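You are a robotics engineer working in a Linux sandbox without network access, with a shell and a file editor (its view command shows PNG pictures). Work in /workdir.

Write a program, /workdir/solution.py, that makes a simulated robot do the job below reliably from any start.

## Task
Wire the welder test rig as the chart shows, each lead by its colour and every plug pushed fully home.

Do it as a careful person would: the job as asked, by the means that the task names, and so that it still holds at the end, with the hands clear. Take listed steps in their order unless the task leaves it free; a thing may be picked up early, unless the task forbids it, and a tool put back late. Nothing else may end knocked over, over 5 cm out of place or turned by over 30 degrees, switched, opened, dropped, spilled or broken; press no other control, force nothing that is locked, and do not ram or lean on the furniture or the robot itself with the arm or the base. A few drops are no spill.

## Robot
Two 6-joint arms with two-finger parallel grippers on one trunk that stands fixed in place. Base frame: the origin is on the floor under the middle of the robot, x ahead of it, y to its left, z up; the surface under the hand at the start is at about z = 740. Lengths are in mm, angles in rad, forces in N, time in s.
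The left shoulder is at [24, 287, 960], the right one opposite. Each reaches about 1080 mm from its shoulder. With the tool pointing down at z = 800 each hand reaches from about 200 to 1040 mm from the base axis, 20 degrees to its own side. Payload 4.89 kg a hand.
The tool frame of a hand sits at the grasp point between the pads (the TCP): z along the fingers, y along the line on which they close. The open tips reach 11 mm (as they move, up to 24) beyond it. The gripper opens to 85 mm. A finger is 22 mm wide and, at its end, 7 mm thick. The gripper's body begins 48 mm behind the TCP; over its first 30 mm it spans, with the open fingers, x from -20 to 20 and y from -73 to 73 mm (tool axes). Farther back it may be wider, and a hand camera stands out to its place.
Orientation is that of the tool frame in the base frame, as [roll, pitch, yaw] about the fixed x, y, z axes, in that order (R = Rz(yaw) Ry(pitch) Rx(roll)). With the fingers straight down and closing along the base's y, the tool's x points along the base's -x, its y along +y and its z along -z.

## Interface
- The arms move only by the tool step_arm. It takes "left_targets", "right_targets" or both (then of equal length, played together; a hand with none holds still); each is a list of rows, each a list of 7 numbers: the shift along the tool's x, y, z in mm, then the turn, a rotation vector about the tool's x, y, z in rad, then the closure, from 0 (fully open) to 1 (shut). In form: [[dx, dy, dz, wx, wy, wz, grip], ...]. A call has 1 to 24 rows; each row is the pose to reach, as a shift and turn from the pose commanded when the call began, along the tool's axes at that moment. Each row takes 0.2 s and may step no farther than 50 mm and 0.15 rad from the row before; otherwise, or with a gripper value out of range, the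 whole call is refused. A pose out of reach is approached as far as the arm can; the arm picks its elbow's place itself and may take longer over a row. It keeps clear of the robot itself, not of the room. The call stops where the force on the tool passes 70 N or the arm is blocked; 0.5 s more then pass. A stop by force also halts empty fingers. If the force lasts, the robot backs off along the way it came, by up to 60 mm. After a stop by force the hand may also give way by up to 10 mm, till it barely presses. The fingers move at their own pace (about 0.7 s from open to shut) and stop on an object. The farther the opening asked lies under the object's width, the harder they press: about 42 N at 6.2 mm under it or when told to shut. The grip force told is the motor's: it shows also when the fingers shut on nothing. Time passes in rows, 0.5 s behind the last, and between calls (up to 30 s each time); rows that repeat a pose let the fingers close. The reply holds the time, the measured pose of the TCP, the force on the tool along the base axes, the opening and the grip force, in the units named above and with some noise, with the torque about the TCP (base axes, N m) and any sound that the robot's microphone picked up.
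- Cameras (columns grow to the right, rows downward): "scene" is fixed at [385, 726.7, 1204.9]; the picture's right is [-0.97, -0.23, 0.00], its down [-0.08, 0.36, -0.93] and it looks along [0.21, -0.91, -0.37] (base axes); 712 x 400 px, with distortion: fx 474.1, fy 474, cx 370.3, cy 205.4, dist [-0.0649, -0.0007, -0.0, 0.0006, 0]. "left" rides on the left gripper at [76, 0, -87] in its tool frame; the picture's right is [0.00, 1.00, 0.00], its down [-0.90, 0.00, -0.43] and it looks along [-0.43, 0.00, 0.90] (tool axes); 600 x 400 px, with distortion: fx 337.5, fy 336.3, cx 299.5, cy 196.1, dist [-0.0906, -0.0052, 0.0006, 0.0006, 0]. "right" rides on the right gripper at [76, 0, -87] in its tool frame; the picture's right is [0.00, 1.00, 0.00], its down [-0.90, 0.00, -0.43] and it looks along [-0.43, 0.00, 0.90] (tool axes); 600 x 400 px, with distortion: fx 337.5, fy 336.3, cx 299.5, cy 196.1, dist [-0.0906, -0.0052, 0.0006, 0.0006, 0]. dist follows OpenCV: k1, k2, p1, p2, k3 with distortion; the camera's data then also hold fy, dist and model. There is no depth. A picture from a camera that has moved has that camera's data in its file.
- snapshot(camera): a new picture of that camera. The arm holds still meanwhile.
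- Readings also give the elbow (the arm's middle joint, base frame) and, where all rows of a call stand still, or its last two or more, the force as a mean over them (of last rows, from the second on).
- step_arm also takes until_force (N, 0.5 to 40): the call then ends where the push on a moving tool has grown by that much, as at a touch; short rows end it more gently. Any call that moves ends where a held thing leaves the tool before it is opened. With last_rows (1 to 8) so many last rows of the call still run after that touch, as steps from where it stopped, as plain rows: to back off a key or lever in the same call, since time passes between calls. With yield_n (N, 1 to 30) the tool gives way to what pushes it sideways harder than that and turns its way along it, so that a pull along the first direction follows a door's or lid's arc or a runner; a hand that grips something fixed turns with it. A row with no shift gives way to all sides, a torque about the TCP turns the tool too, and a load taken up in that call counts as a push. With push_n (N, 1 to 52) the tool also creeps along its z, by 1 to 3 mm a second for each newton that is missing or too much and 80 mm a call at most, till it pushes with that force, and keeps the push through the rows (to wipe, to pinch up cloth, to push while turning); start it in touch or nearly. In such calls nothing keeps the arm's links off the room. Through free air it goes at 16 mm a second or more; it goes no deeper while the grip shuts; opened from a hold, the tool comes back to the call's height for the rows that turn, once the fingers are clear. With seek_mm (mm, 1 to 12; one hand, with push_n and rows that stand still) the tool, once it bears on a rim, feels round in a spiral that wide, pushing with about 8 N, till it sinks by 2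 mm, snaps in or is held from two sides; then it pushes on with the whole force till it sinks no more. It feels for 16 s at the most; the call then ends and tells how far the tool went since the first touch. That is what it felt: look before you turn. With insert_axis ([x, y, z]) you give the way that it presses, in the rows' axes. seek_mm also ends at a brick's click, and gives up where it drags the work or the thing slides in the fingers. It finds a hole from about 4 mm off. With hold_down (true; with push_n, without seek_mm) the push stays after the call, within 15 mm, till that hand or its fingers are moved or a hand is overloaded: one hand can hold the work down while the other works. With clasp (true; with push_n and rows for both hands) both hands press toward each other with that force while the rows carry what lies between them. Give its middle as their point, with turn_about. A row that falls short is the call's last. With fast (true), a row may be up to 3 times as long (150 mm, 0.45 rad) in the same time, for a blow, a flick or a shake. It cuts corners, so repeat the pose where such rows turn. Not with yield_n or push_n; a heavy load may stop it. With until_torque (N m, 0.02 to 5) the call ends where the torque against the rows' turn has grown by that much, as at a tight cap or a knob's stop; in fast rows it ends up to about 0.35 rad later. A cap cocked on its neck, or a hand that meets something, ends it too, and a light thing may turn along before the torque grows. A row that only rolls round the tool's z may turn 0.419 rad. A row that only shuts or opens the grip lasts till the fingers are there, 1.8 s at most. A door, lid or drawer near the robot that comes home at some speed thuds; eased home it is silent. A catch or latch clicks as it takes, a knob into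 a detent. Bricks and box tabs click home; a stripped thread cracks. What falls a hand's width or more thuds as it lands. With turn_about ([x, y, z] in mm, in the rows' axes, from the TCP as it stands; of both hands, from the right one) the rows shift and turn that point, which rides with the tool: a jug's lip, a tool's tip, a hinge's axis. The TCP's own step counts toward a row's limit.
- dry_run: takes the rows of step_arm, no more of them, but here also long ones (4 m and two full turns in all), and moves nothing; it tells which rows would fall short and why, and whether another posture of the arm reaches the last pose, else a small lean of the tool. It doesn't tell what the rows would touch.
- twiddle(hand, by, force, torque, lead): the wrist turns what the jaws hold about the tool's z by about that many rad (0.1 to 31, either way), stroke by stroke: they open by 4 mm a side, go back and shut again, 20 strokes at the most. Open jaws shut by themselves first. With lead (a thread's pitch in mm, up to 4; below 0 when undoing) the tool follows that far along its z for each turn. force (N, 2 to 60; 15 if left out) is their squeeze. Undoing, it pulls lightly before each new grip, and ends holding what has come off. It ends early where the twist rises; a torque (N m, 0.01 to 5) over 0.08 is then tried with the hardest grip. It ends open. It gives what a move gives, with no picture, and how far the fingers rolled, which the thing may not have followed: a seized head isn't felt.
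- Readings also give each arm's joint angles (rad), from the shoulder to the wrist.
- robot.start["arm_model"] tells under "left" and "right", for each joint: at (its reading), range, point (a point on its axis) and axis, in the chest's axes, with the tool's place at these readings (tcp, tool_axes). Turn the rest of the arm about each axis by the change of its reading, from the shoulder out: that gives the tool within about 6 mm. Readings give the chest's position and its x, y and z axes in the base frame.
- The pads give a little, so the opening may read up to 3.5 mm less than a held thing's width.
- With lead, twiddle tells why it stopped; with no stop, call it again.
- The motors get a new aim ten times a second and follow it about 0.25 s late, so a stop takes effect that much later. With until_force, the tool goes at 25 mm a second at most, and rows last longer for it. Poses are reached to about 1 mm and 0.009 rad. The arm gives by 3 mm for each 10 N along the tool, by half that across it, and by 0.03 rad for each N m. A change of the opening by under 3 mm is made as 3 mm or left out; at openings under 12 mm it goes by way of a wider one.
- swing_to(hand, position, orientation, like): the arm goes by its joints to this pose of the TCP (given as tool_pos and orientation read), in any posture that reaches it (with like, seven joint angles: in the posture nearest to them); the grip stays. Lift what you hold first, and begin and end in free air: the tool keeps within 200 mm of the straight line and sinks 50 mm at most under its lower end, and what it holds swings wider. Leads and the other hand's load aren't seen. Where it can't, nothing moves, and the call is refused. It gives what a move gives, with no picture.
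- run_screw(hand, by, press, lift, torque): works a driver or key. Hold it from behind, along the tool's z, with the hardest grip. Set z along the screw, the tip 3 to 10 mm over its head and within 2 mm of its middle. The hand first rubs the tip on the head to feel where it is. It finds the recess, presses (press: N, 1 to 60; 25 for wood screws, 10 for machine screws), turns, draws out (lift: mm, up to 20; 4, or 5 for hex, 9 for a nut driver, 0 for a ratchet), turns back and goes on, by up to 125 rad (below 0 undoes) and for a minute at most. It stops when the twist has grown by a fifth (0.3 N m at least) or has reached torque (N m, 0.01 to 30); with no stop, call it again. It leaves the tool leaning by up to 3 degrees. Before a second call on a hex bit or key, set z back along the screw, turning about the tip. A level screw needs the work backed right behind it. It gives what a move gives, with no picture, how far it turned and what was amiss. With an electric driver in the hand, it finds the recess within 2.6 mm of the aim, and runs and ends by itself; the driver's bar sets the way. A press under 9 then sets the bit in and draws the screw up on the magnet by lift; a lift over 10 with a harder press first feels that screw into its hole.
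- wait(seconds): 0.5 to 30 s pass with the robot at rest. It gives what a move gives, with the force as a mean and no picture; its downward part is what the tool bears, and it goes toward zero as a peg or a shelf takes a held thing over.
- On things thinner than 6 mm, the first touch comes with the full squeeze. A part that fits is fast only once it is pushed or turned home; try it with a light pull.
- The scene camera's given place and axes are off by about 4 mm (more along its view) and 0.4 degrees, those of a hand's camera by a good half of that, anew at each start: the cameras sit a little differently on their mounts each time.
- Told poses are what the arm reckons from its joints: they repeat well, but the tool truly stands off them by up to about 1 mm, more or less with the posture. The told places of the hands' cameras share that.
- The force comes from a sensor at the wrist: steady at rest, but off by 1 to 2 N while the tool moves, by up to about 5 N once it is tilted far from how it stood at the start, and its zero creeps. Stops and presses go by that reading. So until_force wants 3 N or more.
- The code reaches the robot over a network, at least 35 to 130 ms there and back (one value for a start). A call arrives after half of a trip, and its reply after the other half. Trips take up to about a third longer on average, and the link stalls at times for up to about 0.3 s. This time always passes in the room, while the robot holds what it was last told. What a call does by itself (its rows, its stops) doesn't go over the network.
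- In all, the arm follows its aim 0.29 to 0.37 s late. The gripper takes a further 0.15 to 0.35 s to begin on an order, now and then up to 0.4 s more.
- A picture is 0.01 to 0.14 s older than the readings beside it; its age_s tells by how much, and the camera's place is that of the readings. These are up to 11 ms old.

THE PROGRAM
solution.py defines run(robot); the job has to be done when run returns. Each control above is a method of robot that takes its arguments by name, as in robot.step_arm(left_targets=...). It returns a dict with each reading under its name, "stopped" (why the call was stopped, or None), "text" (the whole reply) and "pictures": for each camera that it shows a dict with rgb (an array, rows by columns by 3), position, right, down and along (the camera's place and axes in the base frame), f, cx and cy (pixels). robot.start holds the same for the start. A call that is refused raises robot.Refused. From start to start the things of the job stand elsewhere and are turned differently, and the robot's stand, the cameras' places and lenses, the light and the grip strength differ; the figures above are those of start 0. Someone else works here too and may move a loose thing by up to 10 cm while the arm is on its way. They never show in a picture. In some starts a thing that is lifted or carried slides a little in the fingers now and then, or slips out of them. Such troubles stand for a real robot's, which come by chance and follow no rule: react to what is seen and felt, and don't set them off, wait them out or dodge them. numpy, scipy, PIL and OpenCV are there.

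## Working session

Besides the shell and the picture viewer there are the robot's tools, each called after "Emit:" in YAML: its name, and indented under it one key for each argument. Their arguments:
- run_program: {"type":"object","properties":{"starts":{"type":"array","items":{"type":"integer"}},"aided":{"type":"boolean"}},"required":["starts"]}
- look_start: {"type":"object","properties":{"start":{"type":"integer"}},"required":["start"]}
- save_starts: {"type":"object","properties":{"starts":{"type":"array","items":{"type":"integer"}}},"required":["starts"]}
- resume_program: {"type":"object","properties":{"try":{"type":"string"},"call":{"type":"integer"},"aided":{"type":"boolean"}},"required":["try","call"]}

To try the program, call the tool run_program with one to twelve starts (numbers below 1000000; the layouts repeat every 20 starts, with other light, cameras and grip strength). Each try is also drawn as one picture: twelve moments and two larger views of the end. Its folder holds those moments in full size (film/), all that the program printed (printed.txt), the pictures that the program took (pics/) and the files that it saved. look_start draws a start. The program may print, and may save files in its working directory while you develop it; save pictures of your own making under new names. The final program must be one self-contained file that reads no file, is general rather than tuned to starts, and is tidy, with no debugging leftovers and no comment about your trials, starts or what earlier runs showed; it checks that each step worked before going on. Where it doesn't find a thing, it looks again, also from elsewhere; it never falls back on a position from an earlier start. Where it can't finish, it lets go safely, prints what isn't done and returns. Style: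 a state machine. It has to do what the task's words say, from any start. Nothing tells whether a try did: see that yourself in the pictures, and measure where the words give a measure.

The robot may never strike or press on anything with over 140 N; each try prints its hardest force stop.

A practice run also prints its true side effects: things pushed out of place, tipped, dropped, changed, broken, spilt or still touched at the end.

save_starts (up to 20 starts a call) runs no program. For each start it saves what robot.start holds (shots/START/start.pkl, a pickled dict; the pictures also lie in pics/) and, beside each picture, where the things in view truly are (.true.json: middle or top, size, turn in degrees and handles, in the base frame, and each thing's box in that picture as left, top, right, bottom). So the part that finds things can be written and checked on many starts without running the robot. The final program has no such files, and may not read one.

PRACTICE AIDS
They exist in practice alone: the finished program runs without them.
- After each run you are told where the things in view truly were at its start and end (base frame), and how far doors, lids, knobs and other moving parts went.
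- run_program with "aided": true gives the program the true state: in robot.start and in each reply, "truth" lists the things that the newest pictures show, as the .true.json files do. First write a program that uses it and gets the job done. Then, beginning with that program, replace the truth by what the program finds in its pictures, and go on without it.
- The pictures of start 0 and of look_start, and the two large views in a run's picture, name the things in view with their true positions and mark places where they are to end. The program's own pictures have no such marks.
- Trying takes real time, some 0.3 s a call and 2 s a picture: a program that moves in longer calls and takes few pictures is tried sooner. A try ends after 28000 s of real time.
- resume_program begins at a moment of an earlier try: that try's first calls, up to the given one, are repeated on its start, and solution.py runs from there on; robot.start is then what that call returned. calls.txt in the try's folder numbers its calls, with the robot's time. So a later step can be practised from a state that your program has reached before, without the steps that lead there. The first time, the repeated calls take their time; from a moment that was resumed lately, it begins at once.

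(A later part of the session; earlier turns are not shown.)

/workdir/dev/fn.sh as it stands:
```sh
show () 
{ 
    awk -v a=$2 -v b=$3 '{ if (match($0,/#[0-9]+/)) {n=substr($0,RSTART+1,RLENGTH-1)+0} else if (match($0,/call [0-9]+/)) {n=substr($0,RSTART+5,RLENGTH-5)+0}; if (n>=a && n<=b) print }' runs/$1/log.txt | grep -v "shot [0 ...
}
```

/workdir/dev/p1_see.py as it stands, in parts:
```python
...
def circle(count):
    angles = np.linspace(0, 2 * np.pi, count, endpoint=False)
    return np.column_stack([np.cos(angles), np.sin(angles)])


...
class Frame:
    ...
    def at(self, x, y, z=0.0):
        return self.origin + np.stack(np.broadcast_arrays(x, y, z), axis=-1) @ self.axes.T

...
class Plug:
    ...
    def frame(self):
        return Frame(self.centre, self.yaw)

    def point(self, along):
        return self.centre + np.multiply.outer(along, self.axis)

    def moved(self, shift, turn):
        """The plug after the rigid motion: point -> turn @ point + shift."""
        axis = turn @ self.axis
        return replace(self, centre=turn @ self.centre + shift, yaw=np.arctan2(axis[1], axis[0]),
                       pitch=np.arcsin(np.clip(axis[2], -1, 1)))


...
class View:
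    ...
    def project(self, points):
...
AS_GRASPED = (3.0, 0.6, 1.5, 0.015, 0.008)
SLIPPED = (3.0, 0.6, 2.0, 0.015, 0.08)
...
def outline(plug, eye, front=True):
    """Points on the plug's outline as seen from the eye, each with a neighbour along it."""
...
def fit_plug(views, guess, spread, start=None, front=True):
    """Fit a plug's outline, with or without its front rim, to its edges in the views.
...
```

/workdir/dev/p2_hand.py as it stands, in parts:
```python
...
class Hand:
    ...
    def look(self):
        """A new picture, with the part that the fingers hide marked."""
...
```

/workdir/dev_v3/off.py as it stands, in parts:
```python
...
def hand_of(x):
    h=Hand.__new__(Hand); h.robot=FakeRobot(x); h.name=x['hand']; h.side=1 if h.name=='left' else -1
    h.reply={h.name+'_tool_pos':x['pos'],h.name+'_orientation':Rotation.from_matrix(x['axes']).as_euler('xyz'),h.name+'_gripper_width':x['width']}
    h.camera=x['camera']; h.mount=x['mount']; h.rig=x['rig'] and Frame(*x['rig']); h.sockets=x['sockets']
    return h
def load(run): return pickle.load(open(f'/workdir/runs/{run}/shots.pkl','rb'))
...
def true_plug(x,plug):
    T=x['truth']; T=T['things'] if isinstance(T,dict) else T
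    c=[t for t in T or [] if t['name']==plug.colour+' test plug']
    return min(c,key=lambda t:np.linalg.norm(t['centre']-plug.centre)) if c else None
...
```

```bash
cd /workdir && python dev/s.py 012_start16 012_start17 012_start18 012_start19 012_start20 | cut -c1-330
```

```text
== 012_start16

[30|s14] <N s16 y-32 s0.94 c-1.0> held d(-0.9,1.2,0) s0.86 enter7/6N *short0* so5.5 so6.3 so5.5 REGRIP@68s24 snap push8/22N so-0.3
[84|s25] <4 s27 y-11 s0.96 c-1.0> held d(-0.2,0.1,0) s0.80 enter7/6N snap push8/27N so0.0
[126|s33] <5 s35 y-15 s0.97 c-1.0> *drop2* CARRY-FAIL
[152|s39] <EARTH s41 y-32 s0.95 c-1.0> held d(-1.0,0.7,0) s0.80 enter7/8N snap push8/24N so-1.0
[194|s47] <5 s49 y23 s0.95 c4.4> *putdown3* PUT_DOWN@217s53
[226|s53] <5 s55 y36 s0.97 c-1.0> held d(-0.4,0.3,0) s0.80 enter7/8N snap push10/28N so-0.4
[270|s61] <FLASH s63 y-21 s0.97 c-0.8> *snag4* CARRY-FAIL PUT_DOWN@291s67
[297|s67] <FLASH s69 y-22 s0.97 c1.1> PULL_FREE@308s72
[323|s75] <FLASH s77 y-32 s0.93 c-1.0> held d(-0.4,0.6,0) s0.80 enter7/6N snap push8/23N so-1.2
[365|s83] <PROBE s85 y-31 s0.95 c-1.0> held d(-0.7,0.3,0) s0.76 enter7/7N *short5_0* so5.7 so5.9 so5.8 REGRIP@403s93 *short5_1* so5.5 so6.1 so5.7 REGRIP@417s96 snap push10/29N so-0.6
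[435|s97] <1 s99 y-39 s0.96 c-1.0> *drop6* CARRY-FAIL
[461|s103] <1 s105 y-42 s0.96 c-1.0> held d(0.6,0.3,0) s0.92 enter7/8N snap push7/24N so-0.1
[502|s111] <L s113 y-28 s0.98 c5.6> <3 s116 y36 s0.95 c-0.7> held d(-0.9,1.2,0) s0.80 enter7/7N *short7_0* so6.5 so6.9 so6.3 REGRIP@546s124 *short7_1* so7.2 so6.9 so6.3 REGRIP@562s127 snap push12/37N so0.4
[584|s128] <L s130 y-22 s0.96 c3.9> *drop8* CARRY-FAIL
[613|s134] <2 s136 y-50 s0.95 c-1.0> held d(0.2,0.2,0) s0.88 enter6/7N snap push8/23N so0.3
[654|s142] 8views SEARCH@670s150 soNone soNone soNone PULL_FREE@679s154 STOP(pull_free#692)
[694|s157] <L s159 y33 s0.94 c-0.2> held d(-1.3,1.6,0) s0.84 enter6/5N snap push8/20N so-0.5
[737|s165] VERIFY@737s165 so-0.1 so0.0 so-0.1 so-0.0 so0.1 so-0.2 so-0.3 so-0.4 so-0.4 so-0.5 FINISH@748s169 real 1696
== 012_start17

[30|s14] <L s16 y8 s0.86 c-1.0> held d(-0.6,0.4,0) s0.84 enter7/10N *short0* so6.0 so6.2 so6.0 REGRIP@68s24 snap push9/24N so0.2
[85|s25] <EARTH s27 y17 s0.97 c-1.0> held d(-0.3,0.4,0) s0.88 enter6/5N snap push7/15N so-0.6
[125|s33] <5 s35 y5 s0.96 c-1.0> *drop2* CARRY-FAIL
[151|s39] <5 s41 y34 s0.98 c-1.0> held d(-0.2,0.9,0) s0.80 enter6/5N snap push7/16N so-0.1
[191|s47] <FLASH s49 y20 s0.98 c0.3> *putdown3* PUT_DOWN@214s53
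[223|s53] <FLASH s55 y24 s0.96 c-1.0> held d(0.2,0.1,0) s0.80 enter7/10N snap push7/24N so0.2
[264|s61] <2 s63 y-37 s0.94 c-1.0> *snag4* CARRY-FAIL PUT_DOWN@285s67
[291|s67] <2 s69 y-41 s0.87 c-1.0> PULL_FREE@302s72
[317|s75] <2 s77 y-51 s0.87 c-1.0> held d(0.1,1.3,0) s0.89 enter7/9N snap push8/26N so-0.8
[359|s83] <1 s85 y20 s0.93 c3.2> <PROBE s88 y36 s0.96 c3.0> held d(-1.1,0.5,0) s0.88 enter6/7N *short5_0* so6.3 so6.8 so6.4 REGRIP@403s96 *short5_1* so6.9 so6.9 so6.3 REGRIP@415s99 snap push9/26N so0.0
[432|s100] <4 s102 y82 s0.94 c-1.0> *drop6* CARRY-FAIL
[458|s106] <4 s108 y59 s0.90 c0.1> held d(-2.0,0.9,0) s0.83 enter7/8N snap push8/24N so-1.1
[500|s114] <3 s116 y55 s0.88 c-1.0> held d(-1.6,1.1,0) s0.80 enter6/5N *short7_0* so7.9 so6.8 so7.1 REGRIP@537s124 *short7_1* so7.9 so7.3 so7.0 REGRIP@551s127 snap push14/53N so1.0
[573|s128] <1 s130 y20 s0.93 c3.3> *drop8* CARRY-FAIL
[601|s134] <N s136 y62 s0.80 c-1.0> held d(-1.4,0.8,0) s0.78 enter7/8N snap push7/21N so-0.4
[642|s142] 8views SEARCH@658s150 soNone soNone soNone PULL_FREE@667s154 STOP(pull_free#680)
[682|s157] <1 s159 y-20 s0.98 c-1.0> held d(0.4,0.9,0) s0.85 enter7/9N snap push8/28N so0.0
[724|s165] VERIFY@724s165 so-0.1 so0.0 so-0.2 so-0.2 so1.1 so-0.4 so-0.2 so-0.0 so0.3 so-0.1 FINISH@735s169 real 1514
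== 012_start18

[30|s14] <L s16 y5 s0.94 c-1.0> held d(-0.3,0.7,0) s0.86 enter7/4N *short0* so5.7 so6.0 so5.9 REGRIP@68s24 snap push8/19N so-0.0
[84|s25] <FLASH s27 y-32 s0.89 c-1.0> held d(-0.8,0.4,0) s0.88 enter7/7N snap push9/25N so-0.7
[127|s33] <2 s35 y-41 s0.91 c-1.0> *drop2* CARRY-FAIL
[153|s39] <3 s41 y-16 s0.94 c-1.0> held d(-0.2,-0.2,0) s0.84 enter7/4N snap push7/20N so-1.1
[194|s47] <2 s49 y-50 s0.91 c-1.0> *putdown3* PUT_DOWN@217s53
[226|s53] <2 s55 y-47 s0.91 c-1.0> held d(-0.7,0.4,0) s0.84 enter6/4N snap push8/18N so-0.9
[267|s61] <PROBE s63 y-27 s0.89 c-0.9> *snag4* CARRY-FAIL PUT_DOWN@288s67
[294|s67] <1 s69 y11 s0.94 c-1.0> held d(-0.6,0.3,0) s0.88 enter6/3N snap push8/17N so-0.7
[335|s75] <N s77 y69 s0.92 c-1.0> held d(0.0,0.7,0) s0.90 enter7/8N *short5_0* so5.3 so5.6 so5.3 REGRIP@373s85 *short5_1* so5.4 so5.7 so5.2 REGRIP@385s88 snap push9/25N so-0.2
[402|s89] <PROBE s91 y-40 s0.92 c-0.9> PULL_FREE@413s94
[428|s97] <PROBE s99 y-68 s0.80 c-1.0> *drop6* CARRY-FAIL
[454|s103] <4 s105 y30 s0.98 c-1.0> held d(0.4,-0.1,0) s0.82 enter6/6N snap push8/23N so0.0
[495|s111] <PROBE s113 y-29 s0.89 c-1.0> held d(-1.7,0.4,0) s0.80 enter6/4N *short7_0* so7.9 so7.6 so7.6 REGRIP@532s121 *short7_1* so8.5 so7.8 so7.6 REGRIP@544s124 snap push10/28N so-0.2
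[562|s125] <5 s127 y-16 s0.94 c8.0> <EARTH s130 y-16 s0.89 c-1.0> *drop8* CARRY-FAIL
[596|s134] <5 s136 y-12 s0.89 c8.0> <EARTH s139 y5 s0.97 c-1.0> held d(-0.6,1.0,0) s0.78 enter7/7N snap push7/20N so-0.8
[645|s145] 8views SEARCH@661s153 soNone soNone soNone PULL_FREE@670s157 STOP(pull_free#683)
[685|s160] <5 s162 y30 s0.93 c5.1> held d(-1.1,1.0,0) s0.77 enter7/7N snap push8/25N so-0.3
[727|s168] VERIFY@727s168 so-0.4 so-0.3 so-0.5 so-0.7 so-0.1 so-0.3 so-0.2 so-0.0 so0.3 so-0.1 FINISH@737s172 real 1489
== 012_start19

[30|s14] <L s16 y23 s0.82 c-1.0> held d(-1.2,1.8,0) s0.86 enter7/8N *short0* so7.3 so6.8 so6.7 REGRIP@68s24 snap push12/38N so-0.4
[88|s25] <EARTH s27 y11 s0.97 c-1.0> held d(-0.4,0.8,0) s0.76 enter7/7N snap push7/16N so-1.7
[129|s33] <5 s35 y29 s0.97 c-1.0> *drop2* CARRY-FAIL
[155|s39] <5 s41 y39 s0.94 c-1.0> held d(-0.3,0.5,0) s0.76 enter7/6N snap push7/20N so-0.0
[196|s47] <FLASH s49 y11 s0.94 c-1.0> *putdown3* PUT_DOWN@219s53
[228|s53] <FLASH s55 y28 s0.95 c-1.0> held d(0.4,0.6,0) s0.88 enter6/4N snap push7/16N so-1.2
[268|s61] <PROBE s63 y-9 s0.86 c-1.0> *snag4* CARRY-FAIL PUT_DOWN@291s67
[297|s67] <PROBE s69 y-7 s0.92 c-1.0> PULL_FREE@308s72
[323|s75] <3 s77 y-20 s0.92 c-1.0> held d(0.2,0.0,0) s0.79 enter7/8N snap push5/17N so0.5
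[364|s83] <2 s85 y-35 s0.86 c-1.0> held d(-0.2,1.1,0) s0.88 enter7/9N *short5_0* so6.3 so6.6 so6.1 REGRIP@404s93 *short5_1* so6.4 so6.5 so6.2 REGRIP@420s96 snap push12/36N so-0.4
[442|s97] <PROBE s99 y-54 s0.87 c-1.0> *drop6* CARRY-FAIL
[468|s103] <PROBE s105 y-55 s0.87 c2.0> <1 s108 y4 s0.81 c-0.8> held d(0.0,0.5,0) s0.85 enter6/6N snap push7/16N so-0.8
[515|s114] <N s116 y66 s0.96 c-1.0> held d(-1.9,1.6,0) s0.90 enter8/10N *short7_0* so4.9 so5.8 so4.9 REGRIP@554s124 *short7_1* so4.8 so5.8 so5.1 REGRIP@568s127 snap push10/28N so-1.3
[586|s128] <PROBE s130 y-55 s0.86 c1.8> *drop8* CARRY-FAIL
[614|s134] <4 s136 y77 s0.90 c1.0> <PROBE s139 y-37 s0.90 c-1.0> held d(-0.6,1.1,0) s0.80 enter7/4N snap push7/20N so-1.3
[663|s145] 8views SEARCH@679s153 soNone soNone soNone PULL_FREE@688s157 STOP(pull_free#701)
[703|s160] <4 s162 y79 s0.91 c-1.0> held d(0.3,0.1,0) s0.80 enter7/8N snap push6/18N so-0.6
[743|s168] VERIFY@743s168 so-0.6 so-0.8 so-0.4 so-0.3 so0.3 so-0.0 so0.1 so-0.9 so-0.6 so-1.0 FINISH@753s172 real 1555
== 012_start20

[30|s14] <5 s16 y3 s0.94 c-1.0> held d(-0.1,1.3,0) s0.85 enter7/7N *short0* so6.1 so6.1 so5.8 REGRIP@68s24 snap push9/21N so-0.6
[85|s25] <EARTH s27 y-62 s0.91 c-1.0> held d(-1.8,1.5,0) s0.81 enter6/5N snap push9/23N so-1.6
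[127|s33] <FLASH s35 y-3 s0.92 c-1.0> STOP(carry#147) CARRY-FAIL
[150|s39] <FLASH s41 y-3 s0.88 c-1.0> *drop2* CARRY-FAIL
[176|s45] <FLASH s47 y-10 s0.95 c0.6> held d(-0.6,0.6,0) s0.80 enter6/4N snap push8/21N so-0.7
[217|s53] <PROBE s55 y-16 s0.93 c-1.0> *putdown3* PUT_DOWN@242s59
[251|s59] <L s61 y-4 s0.94 c-1.0> held d(-1.0,0.9,0) s0.84 enter6/5N snap push7/13N so-0.2
[291|s67] <2 s69 y-36 s0.89 c-1.0> *snag4* CARRY-FAIL PUT_DOWN@312s73
[318|s73] <2 s75 y-39 s0.89 c-1.0> PULL_FREE@329s78
[345|s81] 6views <N s87 y-36 s0.94 c-1.0> held d(0.0,0.1,0) s0.84 enter7/8N snap push7/22N so-0.4
[394|s93] 6views <1 s99 y-66 s0.93 c-1.0> held d(-0.8,0.2,0) s0.84 enter7/8N *short5_0* so6.0 so6.0 so5.9 REGRIP@440s107 *short5_1* so5.9 so6.2 so6.2 REGRIP@452s110 snap push11/31N so0.0
[471|s111] 6views <2 s117 y-65 s0.78 c-1.0> *drop6* CARRY-FAIL
[505|s121] <4 s123 y49 s0.90 c0.5> held d(0.8,0.2,0) s0.92 enter7/9N snap push7/23N so0.3
[546|s129] <PROBE s131 y-6 s0.88 c0.0> held d(2.4,-2.5,-0) s0.57 enter6/13N *short7_0* so7.3 so6.4 so6.2 REGRIP@583s139 *short7_1* so7.3 so6.3 so6.6 REGRIP@595s142 push15/56N so4.7 so4.3 so4.6 REGRIP@622s145 snap push8/21N so-0.3
[638|s146] <3 s148 y52 s0.90 c0.2> *drop8* CARRY-FAIL
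[666|s152] <3 s154 y23 s0.95 c-1.0> held d(0.6,0.0,0) s0.85 enter7/8N snap push6/20N so0.7
[706|s160] 8views SEARCH@722s168 soNone soNone soNone PULL_FREE@731s172 STOP(pull_free#744)
[746|s175] <2 s177 y-54 s0.85 c0.2> held d(-1.3,0.1,2) s0.96 enter6/5N snap push8/17N so-0.3
[787|s183] VERIFY@787s183 so0.4 so0.2 so0.2 so-0.3 so0.3 so0.2 so-0.1 so-0.5 so-0.1 so-0.6 FINISH@797s187 real 1803
```

View /workdir/runs/012_start16/film.png

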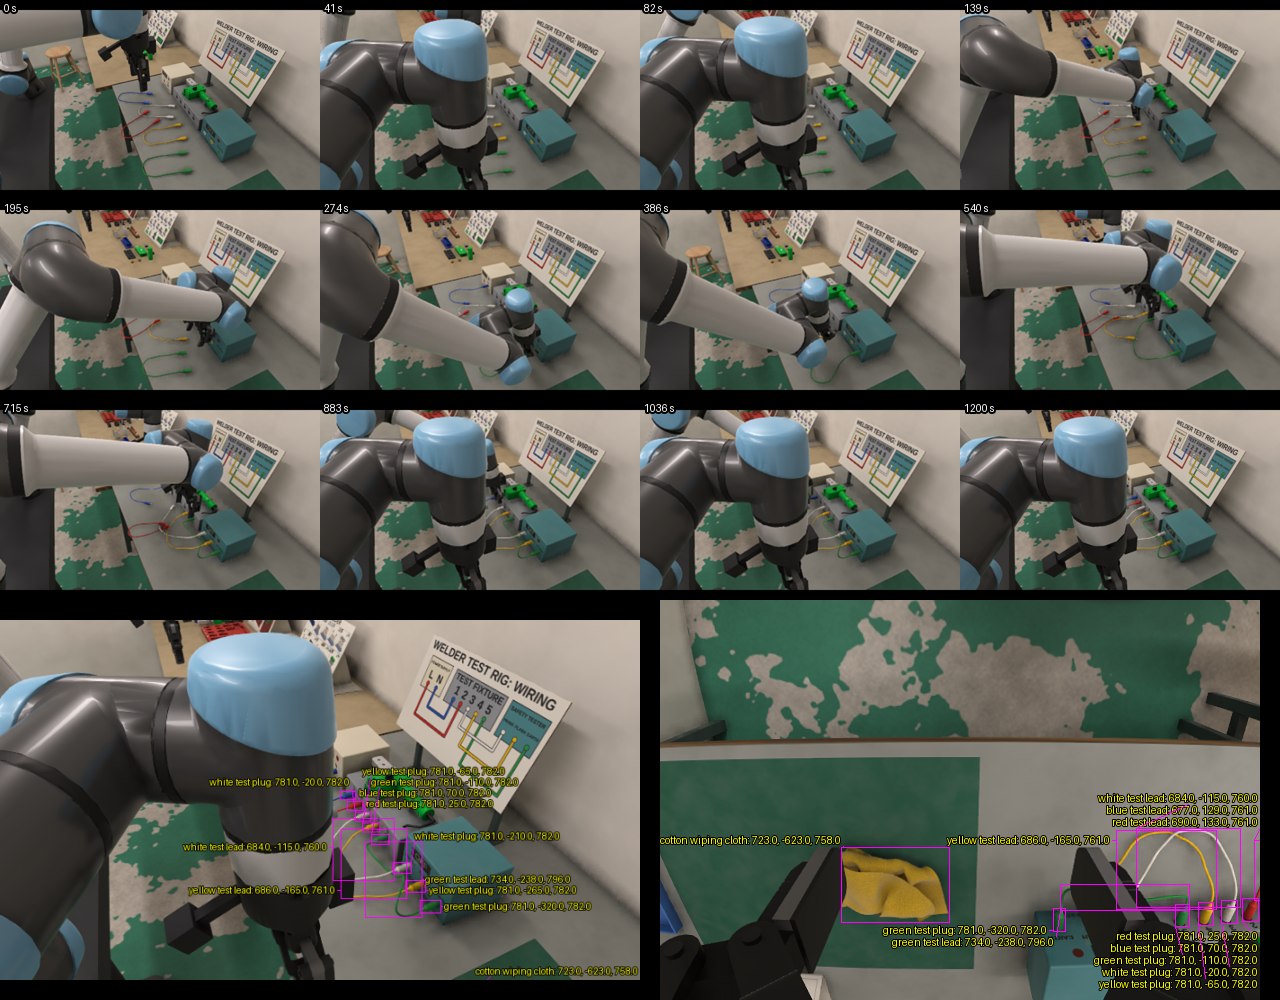

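```bash
cd /workdir && . dev/fn.sh; show 012_start20 140 150; echo; show 012_start16 679 694; cat dev/m.py; python dev/m.py runs/012_start16 "[153,154,155,157,158,166,167,168,150]" 3
```

```text
      #141 r [ 543.1 -162.   772.8] F[ 0.5 -0.2  0.6] w28.3   
      #142 r [ 543.2 -161.9  770. ] F[0.6 0.  0.6] w28.3   
      #143 r [ 544.1 -161.7  766.7] F[0.6 0.  0.3] w28.3   
      #144 r [ 544.  -161.6  766.7] F[ 0.6 -0.1  0.6] w14.8   
carry call 144 t=212 shot=39
      #145 r [ 543.9 -161.5  770.5] F[ 0.5  0.1 -0.3] w14.8   
      #146 r [ 526.6 -160.8  778.9] F[ 0.8 -0.3 -0.2] w14.8   
      #147 r [ 525.8 -161.   812.8] F[ 0.5 -0.1 -0.5] w0.0  STOP stopped in row 4 (right hand): the held thing left the tool; the commanded pose is now the measured one 
      #148 r [ 527.  -160.9  823. ] F[ 0.3 -0.2 -0.9] w0.0   
      #149 r [ 527.  -160.9  822.9] F[ 0.3 -0.2 -0.6] w45.6   
      #150 r [ 502.3 -159.4  920.1] F[ 0.4  0.  -0.7] w45.6   
survey call 150 t=225 shot=39

pull_free call 679 t=1087 shot=154
      #680 l [662.6 169.  836.9] F[-0.6 -1.4 -0.1] w84.8   
      #682 l [618.1 173.8 832.4] F[ 0.  -0.8 -0.1] w84.8   
      #684 l [618.8 164.2 831.9] F[-0.2 -0.5 -0.5] w84.8   
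      #686 l [622.3 145.2 853.9] F[-0.7 -0.9 -0.6] w19.5   
      #687 l [621.5 145.5 770.9] F[-0.7 -0.8 -0.2] w19.5   
      #688 l [621.9 146.5 767.9] F[-0.4 -1.  -0.3] w19.5   
      #689 l [622.  146.4 765.1] F[-0.8 -1.4 -0.1] w19.5   
      #690 l [622.1 146.5 765.3] F[ 0.1 -1.2  0.8] w3.2   
      #691 l [622.  145.9 771.1] F[ 0.  -1.1 -1. ] w3.2   
      #692 l [617.1 151.3 771.9] F[ 2.4 -0.7  0.1] w3.2  STOP stopped in row 4 (left hand): the force on the tool changed by as much as was asked; the commanded pose now lies on the row's line 
      #693 l [615.7 150.7 770.6] F[-0.6 -1.1 -0.5] w44.8   
      #694 l [615.3 150.6 870.3] F[-0.3 -1.  -0.9] w44.8   
survey call 694 t=1117 shot=157
import pickle,cv2,numpy as np,sys
S=pickle.load(open(sys.argv[1]+'/shots.pkl','rb'))
idx=eval(sys.argv[2]); n=int(sys.argv[3]) if len(sys.argv)>3 else 3
ims=[S[i]['pic']['rgb'][:,:600,::-1].copy() for i in idx]
for i,im in zip(idx,ims): cv2.putText(im,f"{i} {S[i]['state']}",(5,25),0,0.8,(0,0,255),2)
while len(ims)%n: ims.append(ims[0]*0)
cv2.imwrite('tmp/a.png',np.vstack([np.hstack(ims[j:j+n]) for j in range(0,len(ims),n)]))
```

View /workdir/tmp/a.png

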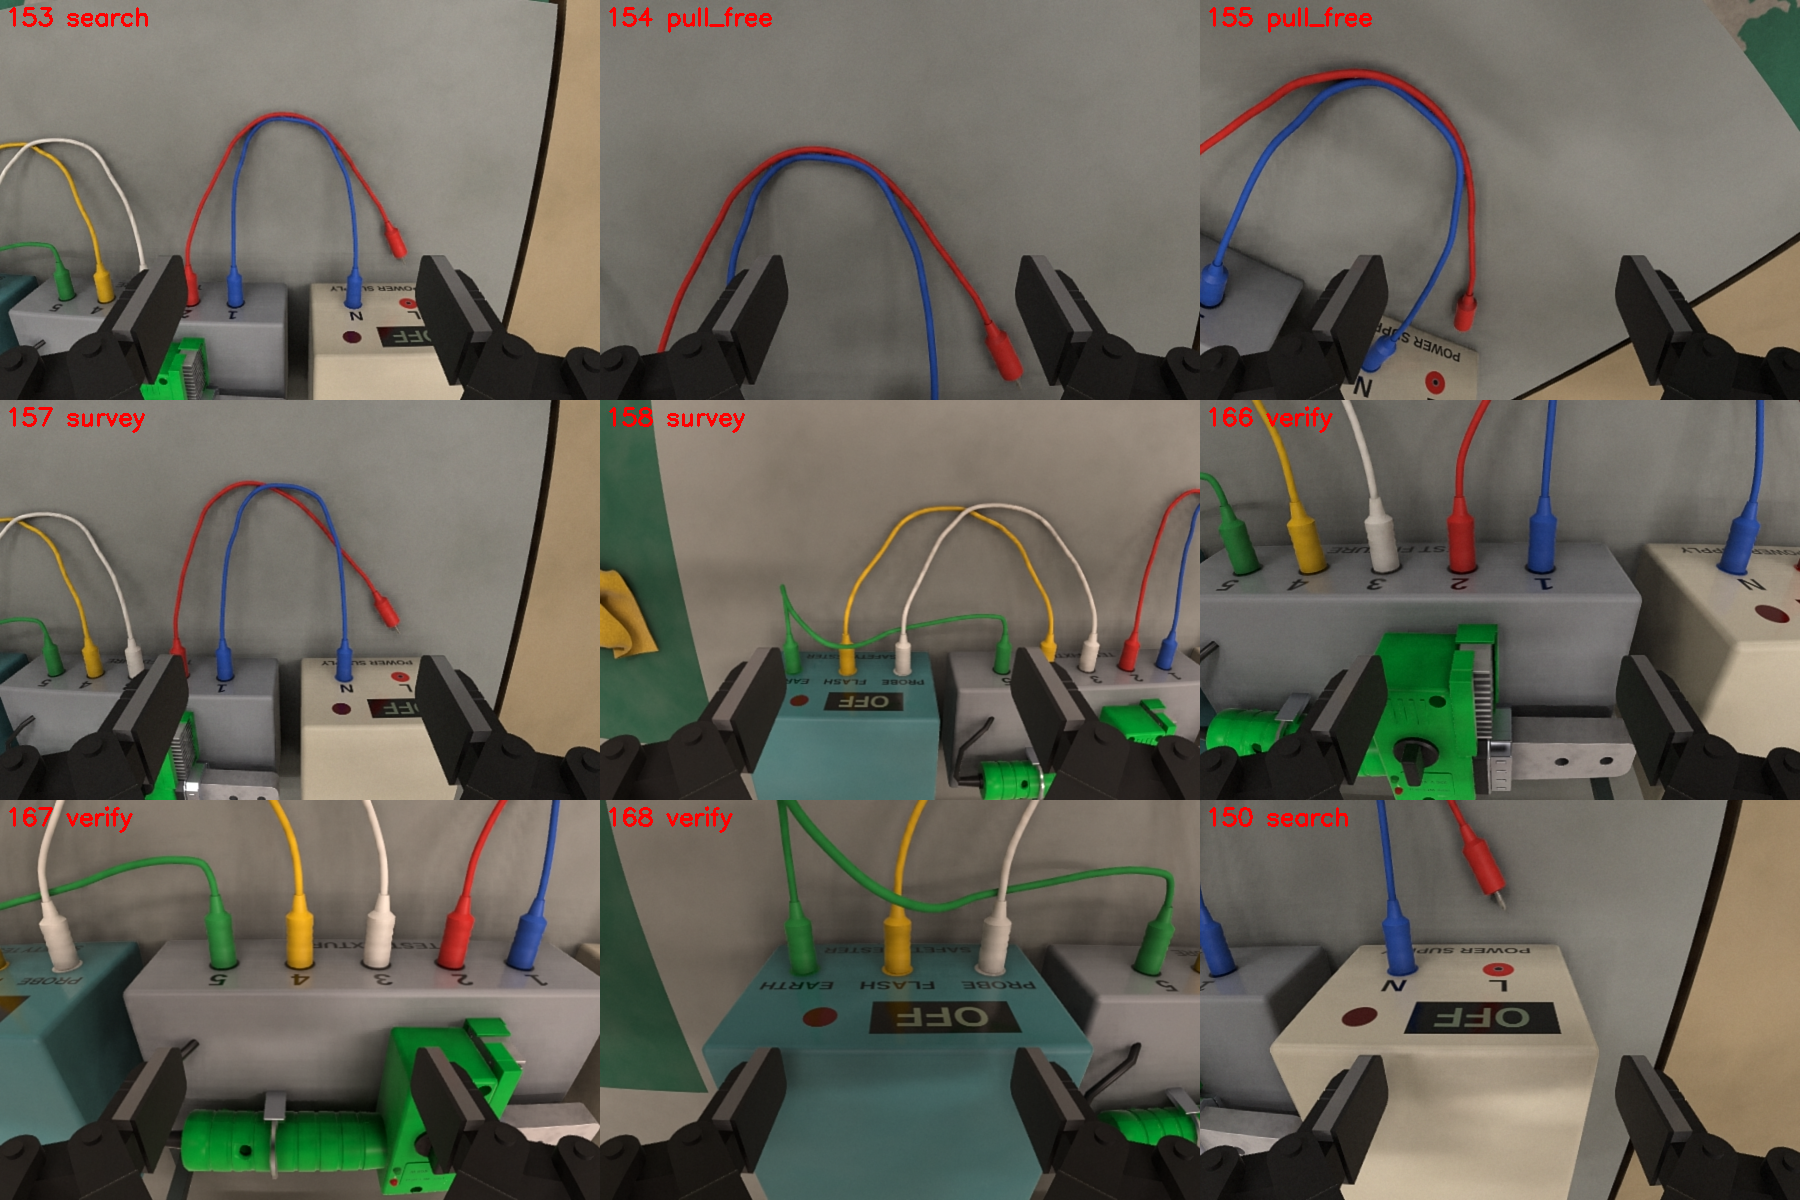

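```bash
cd /workdir && cat dev/t19.py | head -60; . dev/fn.sh; show 012_start20 560 625
```

```text
"""regression of inspect / aim / standoff fits on saved shots"""
exec(open('/workdir/dev/off.py').read())
import multiprocessing as mp
chart=dict(zip(SOCKETS,'red blue blue red white yellow green white yellow green'.split()))
def aimfit(view,expected):
    plug = fit_plug([view], expected, AS_GRASPED)
    starts = [replace(expected, centre=expected.frame.at(ahead, 0.0, up), pitch=pitch) for ahead, up, pitch in itertools.product((-5, 0, 5), (-3, 0), (-0.3, 0.0, 0.3))]
    return plug,max((fit_plug([view], start, SLIPPED) for start in starts),key=lambda fit: fit.support)
def one(run):
    S=load(run); A=[];B=[];C=[];D=[]; rng=np.random.default_rng(0)
    for i,x in enumerate(S):
        if x['state']=='aim':
            h=hand_of(x); v=h.look(); e=Plug(*x['held']).moved(h.position,h.axes); a,b=aimfit(v,e); A.append((a.support,b.support-a.support))
            dp=rng.choice([-0.2,0.2,0,0]); sh=np.array([rng.uniform(-4,4),0,rng.uniform(0,4)])
            # pretend that the plug had been expected elsewhere: turn the scene instead of the plug
            e2=replace(e,centre=e.centre+sh,pitch=e.pitch+dp)
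            p1=fit_plug([v],e2,AS_GRASPED)
            starts=[replace(e2,centre=e2.frame.at(ah,0.0,up),pitch=e2.pitch+pi) for ah,up,pi in itertools.product((-5,0,5),(-3,0),(-0.3,0,0.3))]
            p2=max((fit_plug([v],st,SLIPPED) for st in starts),key=lambda f:f.support)
            er=lambda p:(p.point(PLUG_TIP)-a.point(PLUG_TIP))[2]
            D.append((abs(dp),p1.support,p2.support-p1.support,er(p1),er(p2),np.degrees(p1.pitch),np.degrees(p2.pitch)))
        if x['state']=='release' and S[i-1]['state']=='aim':
            j=Job.__new__(Job); j.hand=hand_of(x); j.chart=chart; home=j.home(x['socket']); v=j.hand.look()
            f=max([fit_plug([v],home,IN_SOCKET,replace(home,centre=home.point(-o)),front=False) for o in (0,5,10)],key=lambda f:f.support)
            B.append((f.support,(home.centre-f.centre)@home.axis))
        if x['state']=='inspect' and S[i-1]['state']!='inspect':
            hs=[hand_of(y) for y in S[i:i+3]]; p=locate_plug([h.look() for h in hs],hs[0].rig,Plug(*x['plug']))
            t=p and true_plug(x,p)
            if t: C.append((*(p.point(0.75)-t['centre']),np.degrees(wrap(p.yaw-np.radians(t['yaw']+90))),p.support))
            elif not p: print('lost',run,i)
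    return A,B,C,D
runs=[r.split('/')[-1] for a in sys.argv[1:] for r in sorted(glob.glob(f'/workdir/runs/{a}*'))]
with mp.Pool(2) as p: R=p.map(one,runs)
np.set_printoptions(precision=2)
for k,n in enumerate(('aim support, gain','standoff support, mm','inspect xyz yaw support')):
    A=np.array(sum((r[k] for r in R),[])); print(n,len(A)); print(np.percentile(A,[0,2,10,50,90,98,100],axis=0).T)
D=np.array(sum((r[3] for r in R),[]))
for dp in (0,0.2): print('false expectation',dp); print(np.percentile(D[D[:,0]==dp][:,1:],[2,10,25,50,75,90,98],axis=0).T)
      #560 r [588.8 -98.6 772.6] F[0.7 0.1 0.6] w27.9   
      #561 r [590.  -98.  769.7] F[ 0.3 -0.5  0.4] w27.9   
      #562 r [590.7 -97.8 767.1] F[ 0.4 -0.4  0.6] w27.9   
      #563 r [590.8 -97.8 767.1] F[ 0.3 -0.3  0.7] w14.8   
carry call 563 t=901 shot=135
      #564 r [590.8 -97.8 771. ] F[ 0.4 -0.3 -0.4] w14.8   
      #565 r [572.5 -96.  778.7] F[ 0.8 -0.6 -0.4] w14.8   
      #566 r [572.1 -96.2 823.4] F[ 0.4 -0.4 -0.5] w14.8   
      #567 r [ 600.4 -259.2  823.1] F[ 0.6  0.5 -0.4] w14.8   
      #568 r [ 620.  -259.5  823.4] F[-0.3  0.2  0.1] w14.8   
      #569 r [ 627.9 -259.4  801.9] F[ 0.3 -0.3  0. ] w14.8   
aim call 569 t=917 shot=135
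    held white[-10.8  -0.   22.9] y180 p14.9 s0.88 -> white[-8.4  0.  20.4] y180 p14.7 s0.57 mouth [-0.  -0.4  0.4]
enter call 570 t=917 shot=136
      #571 r [ 647.3 -259.9  800.3] F[-0.2  0.4  0.2] w14.8 d=-25.1  
      #572 r [ 650.8 -259.7  799.4] F[-7.6  0.6  3.1] w14.8 d=-5.7  
      #573 r [ 653.7 -259.8  800. ] F[-5.1  0.2  2.5] w14.8 d=-2.3  
      #574 r [ 654.7 -259.5  799.8] F[-8.3 -1.5  2.3] w14.8 d=0.6  
      #575 r [ 657.1 -259.5  799.4] F[-7.8 -1.4  2.2] w14.8 d=1.5  
      #576 r [ 657.1 -259.5  799.5] F[-12.7  -0.1   4.1] w14.8 d=3.9  
    FAULT short7_0
release call 576 t=924 shot=136
      #577 r [ 657.1 -259.6  799.5] F[ 0.2 -0.5  0.8] w23.6   
      #578 r [ 647.8 -260.   852.4] F[ 0.7 -0.1 -0.2] w23.6   
    standoff PROBE 7.3
      #580 r [ 698.1 -259.7  886.1] F[-0.1 -0.4  0.3] w85.1   
    standoff PROBE 6.4
      #582 r [ 672.1 -255.5  888.6] F[ 1.2 -0.5  0.4] w85.1   
    standoff PROBE 6.2
regrip call 583 t=934 shot=139
      #584 r [ 651.8 -259.6  848.8] F[ 0.7 -0.1  1. ] w24.3   
      #585 r [ 663.5 -259.3  802.9] F[ 0.3 -0.5  0.6] w24.3   
      #586 r [ 664.7 -259.1  800. ] F[ 0.3 -0.5  0.5] w24.3   
      #587 r [ 665.7 -259.7  797.2] F[0.7 0.  0.3] w24.3   
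      #588 r [ 665.7 -259.8  797.1] F[ 0.5 -0.9  0.3] w14.4   
    FAULT short7_1
release call 588 t=943 shot=139
      #589 r [ 665.7 -259.8  797.2] F[ 0.3 -0.3  0.6] w22.4   
      #590 r [ 651.9 -259.7  849.8] F[ 0.9 -0.4  0. ] w22.4   
    standoff PROBE 7.3
      #592 r [ 697.5 -259.7  887.6] F[-0.2  0.   0.2] w85.1   
    standoff PROBE 6.3
      #594 r [ 672.5 -255.6  888.1] F[ 1.1 -0.1  0.2] w85.1   
    standoff PROBE 6.6
regrip call 595 t=952 shot=142
      #596 r [ 636.1 -259.7  851.4] F[0.7 0.3 0.6] w20.3   
      #597 r [ 640.4 -258.8  803.4] F[ 0.1 -0.2  1.2] w20.3   
      #598 r [ 640.3 -258.7  799.9] F[-0.2 -0.2  0.6] w20.3   
      #599 r [ 641.  -258.9  796.7] F[ 0.1 -0.1  0.6] w20.3   
      #600 r [ 641.  -258.8  796.7] F[ 0.  -0.1  0.5] w7.2   
push call 600 t=961 shot=142
      #601 r [ 641.1 -259.1  796.6] F[-6.2  0.8  1.7] w7.2 d=6.9  
      #602 r [ 641.1 -259.1  796.6] F[-9.1  0.5  2.2] w7.2 d=6.9  
      #603 r [ 641.3 -259.1  796.1] F[-13.9  -0.3   2.5] w7.2 d=6.9  
      #604 r [ 641.6 -259.   795.8] F[-18.7  -1.1   2.9] w7.2 d=7.0  
      #605 r [ 641.7 -259.   795.8] F[-22.   -1.3   2.1] w7.2 d=7.2  
      #606 r [ 641.8 -259.   795.9] F[-28.9   0.2   3.3] w7.2 d=7.3  
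      #607 r [ 643.5 -259.1  795.7] F[-30.7  -0.6   3. ] w7.2 d=7.3  
      #608 r [ 644.7 -258.8  795.3] F[-31.4  -0.9   3.4] w7.6 d=8.9  
      #609 r [ 647.2 -259.1  795.9] F[-27.8  -0.9   1.8] w7.6 d=10.1  
      #610 r [ 647.3 -259.1  796. ] F[-34.4  -1.4   4.2] w7.6 d=12.7  
      #611 r [ 647.5 -259.1  796. ] F[-40.4   0.4   5.1] w7.6 d=12.7  
      #612 r [ 647.6 -259.1  796. ] F[-42.6   0.    3.5] w7.6 d=12.8  
      #613 r [ 647.8 -259.   796.2] F[-49.5  -1.2   4.6] w7.6 d=12.9  
      #614 r [ 647.9 -258.9  796.3] F[-55.3  -2.4   5.4] w7.6 d=13.0  
      #615 r [ 647.1 -260.   796.5] F[-5.4  0.6 -2.7] w7.6 d=13.0  
release call 615 t=975 shot=142
      #616 r [ 647.1 -260.   796.5] F[-0.3 -0.1  0.6] w16.3   
      #617 r [ 643.4 -260.4  854. ] F[ 0.3 -0.4  0. ] w16.3   
    standoff PROBE 4.7
      #619 r [ 697.3 -259.   887.2] F[-0.2 -0.4  0.3] w85.1   
    standoff PROBE 4.3
      #621 r [ 671.9 -255.6  888.4] F[ 1.  -0.2  0. ] w85.1   
    standoff PROBE 4.6
regrip call 622 t=984 shot=145
      #623 r [ 653.4 -258.9  849.1] F[ 0.8 -0.3  0.2] w23.9   
      #624 r [ 665.5 -259.4  802.6] F[ 0.4 -0.2  0.4] w23.9   
      #625 r [ 666.5 -259.3  799.8] F[0.8 0.  0.4] w23.9   
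```

```bash
cd /workdir && cat dev/off.py; cat > dev/t20.py <<'EOF'
"""aim shots: truth in tool frame against expected / fitted"""
exec(open('/workdir/dev/off.py').read())
run=sys.argv[1]; S=load(run); ims=[]
for i,x in enumerate(S):
    if x['state']!='aim': continue
    h=hand_of(x); v=h.look(); e=Plug(*x['held']).moved(h.position,h.axes)
    a=fit_plug([v],e,AS_GRASPED)
    starts=[replace(e,centre=e.frame.at(ah,0.0,up),pitch=pi) for ah,up,pi in itertools.product((-5,0,5),(-3,0),(-0.3,0,0.3))]
    b=max((fit_plug([v],st,SLIPPED) for st in starts),key=lambda f:f.support)
    t=true_plug(x,e)
    f=lambda p:f"{p.point(0.75)-e.point(0.75)} p{np.degrees(p.pitch):.1f} s{p.support:.2f}"
    print(i,e.colour,'tight',f(a),'loose',f(b),'true',t and (np.array(t['centre'])-e.point(0.75), t['yaw'], t.get('size')))
    if len(sys.argv)>2 and i in eval(sys.argv[2]):
        im=cv2.resize(x['pic']['rgb'][:,:,::-1],None,fx=4,fy=4,interpolation=cv2.INTER_CUBIC)
        for p,c in ((e,(255,0,0)),(a,(0,0,255)),(b,(0,255,0))):
            for q in v.project(outline(p,v.position)[0]): cv2.circle(im,tuple(((q+0.5)*4-0.5).round().astype(int)),2,c,-1)
        ims.append(im[400:1400,850:1550])
if ims: cv2.imwrite('tmp/a.png',np.hstack(ims))
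EOF
python dev/t20.py 012_start20 "[135,181]"
```

```text
import sys,pickle,time,glob
exec(''.join(open(f'/workdir/dev/{n}.py').read() for n in ('p1_see','p2_hand','p3_plan','p4_job')))
np.set_printoptions(precision=1,suppress=True,linewidth=200)
class FakeRobot:
    def __init__(s,x): s.x=x
    def snapshot(s,camera): return {'pictures':{camera:s.x['pic']}}
def hand_of(x):
    h=Hand.__new__(Hand); h.robot=FakeRobot(x); h.name=x['hand']; h.side=1 if h.name=='left' else -1
    h.reply={h.name+'_tool_pos':x['pos'],h.name+'_orientation':Rotation.from_matrix(x['axes']).as_euler('xyz'),h.name+'_gripper_width':x['width']}
    h.camera=x['camera']; h.mount=x['mount']; h.rig=x['rig'] and Frame(*x['rig']); h.sockets=x['sockets']
    return h
def load(run): return pickle.load(open(f'/workdir/runs/{run}/shots.pkl','rb'))
def ps(p): return 'None' if p is None else f"{p.colour[0]}{p.centre} y{np.degrees(p.yaw):.0f} p{np.degrees(p.pitch):.1f} s{p.support:.2f}"
def true_plug(x,plug):
    T=x['truth']; T=T['things'] if isinstance(T,dict) else T
    c=[t for t in T or [] if t['name']==plug.colour+' test plug']
    return min(c,key=lambda t:np.linalg.norm(t['centre']-plug.centre)) if c else None
def crop(v,plugs,size=70,k=3,at=None):
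    c=v.project(np.array([plugs[0].centre if at is None else at]))[0]
    M=np.array([[k,0,size*k-c[0]*k],[0,k,size*k-c[1]*k]])
    im=cv2.warpAffine(np.clip(v.rgb[...,::-1]*1.2,0,255).astype(np.uint8),M,(2*size*k,2*size*k),flags=cv2.INTER_CUBIC)
    for p,col in zip(plugs,((255,0,255),(255,255,0),(0,0,0))):
        for q in v.project(outline(p,v.position)[0]):
            q=M@[*q,1]; cv2.circle(im,(int(round(q[0])),int(round(q[1]))),1,col,-1)
    return im
def sheet(ims,n=5):
    ims=list(ims)
    while len(ims)%n: ims.append(ims[0]*0)
    cv2.imwrite('/workdir/tmp/a.png',np.vstack([np.hstack(ims[j:j+n]) for j in range(0,len(ims),n)]))
20 green tight [ 0.5  0.8 -1.2] p0.1 s0.85 loose [ 2.4  0.8 -3. ] p3.1 s0.85 true (array([ 1.1,  0.2, -0.8]), -90.0, [15.0, 15.0, 55.0])
31 green tight [ 2.1  0.8 -1. ] p0.2 s0.81 loose [ 2.3  0.7 -1.2] p0.3 s0.85 true (array([ 1.9, -0.4,  0.5]), -91.0, [15.0, 15.0, 55.0])
51 yellow tight [ 0.7  0.8 -0.5] p-0.2 s0.80 loose [ 3.6  0.8 -3.5] p5.3 s0.84 true (array([ 1.2, -0.3, -0.5]), -90.0, [15.0, 15.0, 55.0])
65 red tight [ 1.2  0.1 -0.5] p0.1 s0.84 loose [ 3.8  0.2 -2.8] p4.3 s0.88 true (array([ 1.1, -0.2,  0.1]), -90.0, [15.0, 15.0, 55.0])
91 blue tight [ 0.   0.2 -0.1] p0.3 s0.84 loose [ 4.6  0.3 -4.2] p7.8 s0.89 true (array([-0.1, -0. ,  0.4]), -91.0, [15.0, 15.0, 55.0])
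103 blue tight [ 0.9  0.  -0. ] p-0.1 s0.84 loose [ 3.7  0.1 -2.5] p4.4 s0.92 true (array([ 0.7,  0.4, -0.3]), -90.0, [15.0, 15.0, 55.0])
127 yellow tight [-0.7  1.  -0.4] p0.1 s0.92 loose [ 1.6  1.  -2.9] p5.1 s0.96 true (array([ 0.4,  0.2, -0.6]), -90.0, [15.0, 15.0, 55.0])
135 white tight [-3.   0.7  1.8] p0.1 s0.57 loose [2.4 0.4 0.6] p-9.1 s0.68 true (array([ 1.1, -0.4, -0.5]), -91.0, [15.0, 15.0, 55.0])
158 white tight [-0.6  0.7 -0.2] p-0.2 s0.85 loose [-1.8  0.7  0.8] p-1.9 s0.85 true (array([-0., -0., -0.]), -90.0, [15.0, 15.0, 55.0])
181 red tight [ 2.4  0.9 -0.9] p-0.1 s0.76 loose [1.3 0.9 0.2] p-1.8 s0.96 true (array([1.4, 0.2, 1.3]), -91.0, [15.0, 15.0, 55.0])
```

View /workdir/tmp/a.png

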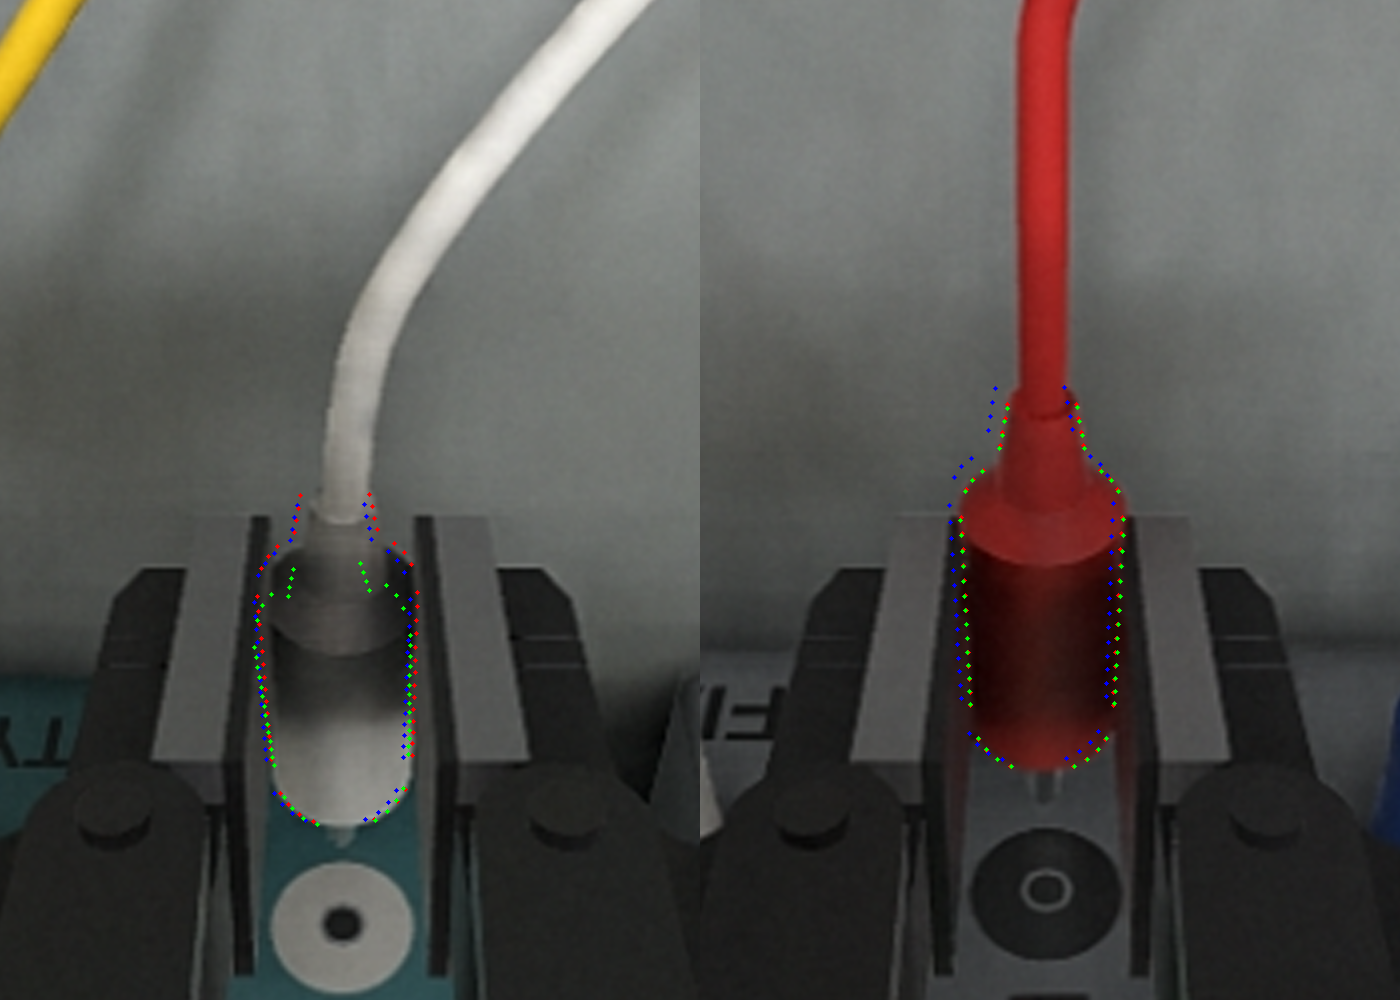

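```bash
cd /workdir && cat > dev/t21.py <<'EOF'
"""aim shots: error against truth for several priors"""
exec(open('/workdir/dev/off.py').read())
import multiprocessing as mp
PR=[(3.0,0.6,1.5,0.015,0.008),(3.0,0.6,0.7,0.015,0.008),(2.0,0.6,0.4,0.015,0.008),(1.0,0.6,0.4,0.015,0.008)]
def one(run):
    S=load(run); out=[]
    for i,x in enumerate(S):
        if x['state']!='aim' or not x['truth']: continue
        h=hand_of(x); v=h.look(); e=Plug(*x['held']).moved(h.position,h.axes); t=true_plug(x,e)
        if not t or np.linalg.norm(t['centre']-e.centre)>15: continue
        fits=[e]+[fit_plug([v],e,p) for p in PR]
        e2=replace(e,centre=e.centre+[0,0,3.0]); e3=replace(e,centre=e.centre+[4.0,0,0])
        fits+=[fit_plug([v],e2,p) for p in PR]+[fit_plug([v],e3,p) for p in PR]
        out.append([(*(f.point(0.75)-t['centre'])[[0,2]],f.support,e.colour=='white') for f in fits])
    return out
runs=[r.split('/')[-1] for a in sys.argv[1:] for r in sorted(glob.glob(f'/workdir/runs/{a}*'))]
with mp.Pool(2) as p: R=np.array(sum(p.map(one,runs),[]))
np.set_printoptions(precision=2)
print(len(R))
for k in range(R.shape[1]):
    print(k,'x',np.percentile(R[:,k,0],[0,5,50,95,100]),'z',np.percentile(R[:,k,1],[0,5,50,95,100]),'s',np.percentile(R[:,k,2],[0,5,50]))
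EOF
python dev/t21.py 011 012
```

```text
170
0 x [-4.02 -1.49 -0.61  0.28  1.34] z [-1.74 -0.96  0.31  1.45  2.53] s [0. 0. 0.]
1 x [-4.05 -1.14  0.1   1.51  3.76] z [-2.26 -1.51 -0.24  0.96  2.32] s [0.52 0.69 0.82]
2 x [-2.58 -1.31 -0.21  1.07  2.11] z [-1.87 -1.07 -0.01  1.08  1.66] s [0.52 0.68 0.83]
3 x [-2.26 -1.49 -0.42  0.82  1.24] z [-1.77 -0.97  0.17  1.22  1.9 ] s [0.52 0.69 0.83]
4 x [-1.93 -1.42 -0.44  0.63  1.06] z [-1.67 -0.93  0.2   1.2   1.87] s [0.52 0.68 0.83]
5 x [-6.25 -1.89 -0.61  0.79  2.98] z [-1.64 -0.9   0.34  1.57  3.7 ] s [0.44 0.69 0.83]
6 x [-6.05 -3.22 -2.13 -0.82 -0.25] z [-0.35  0.49  1.58  2.72  3.67] s [0.52 0.69 0.82]
7 x [-6.06 -4.32 -3.08 -1.89 -1.46] z [0.42 1.25 2.42 3.48 4.5 ] s [0.52 0.68 0.82]
8 x [-4.74 -3.77 -2.79 -1.7  -1.29] z [0.28 1.04 2.21 3.21 4.24] s [0.52 0.68 0.81]
9 x [-2.92 -0.8   0.38  1.81  4.22] z [-2.52 -1.76 -0.53  0.71  1.62] s [0.36 0.68 0.81]
10 x [-2.24 -1.11 -0.01  1.27  2.38] z [-1.99 -1.21 -0.14  0.92  1.53] s [0.52 0.68 0.81]
11 x [-2.06 -1.26 -0.23  0.99  1.43] z [-1.91 -1.12  0.02  1.08  1.77] s [0.52 0.67 0.81]
12 x [-1.29 -0.78  0.24  1.37  1.78] z [-2.17 -1.45 -0.3   0.69  1.38] s [0.45 0.69 0.8 ]
```

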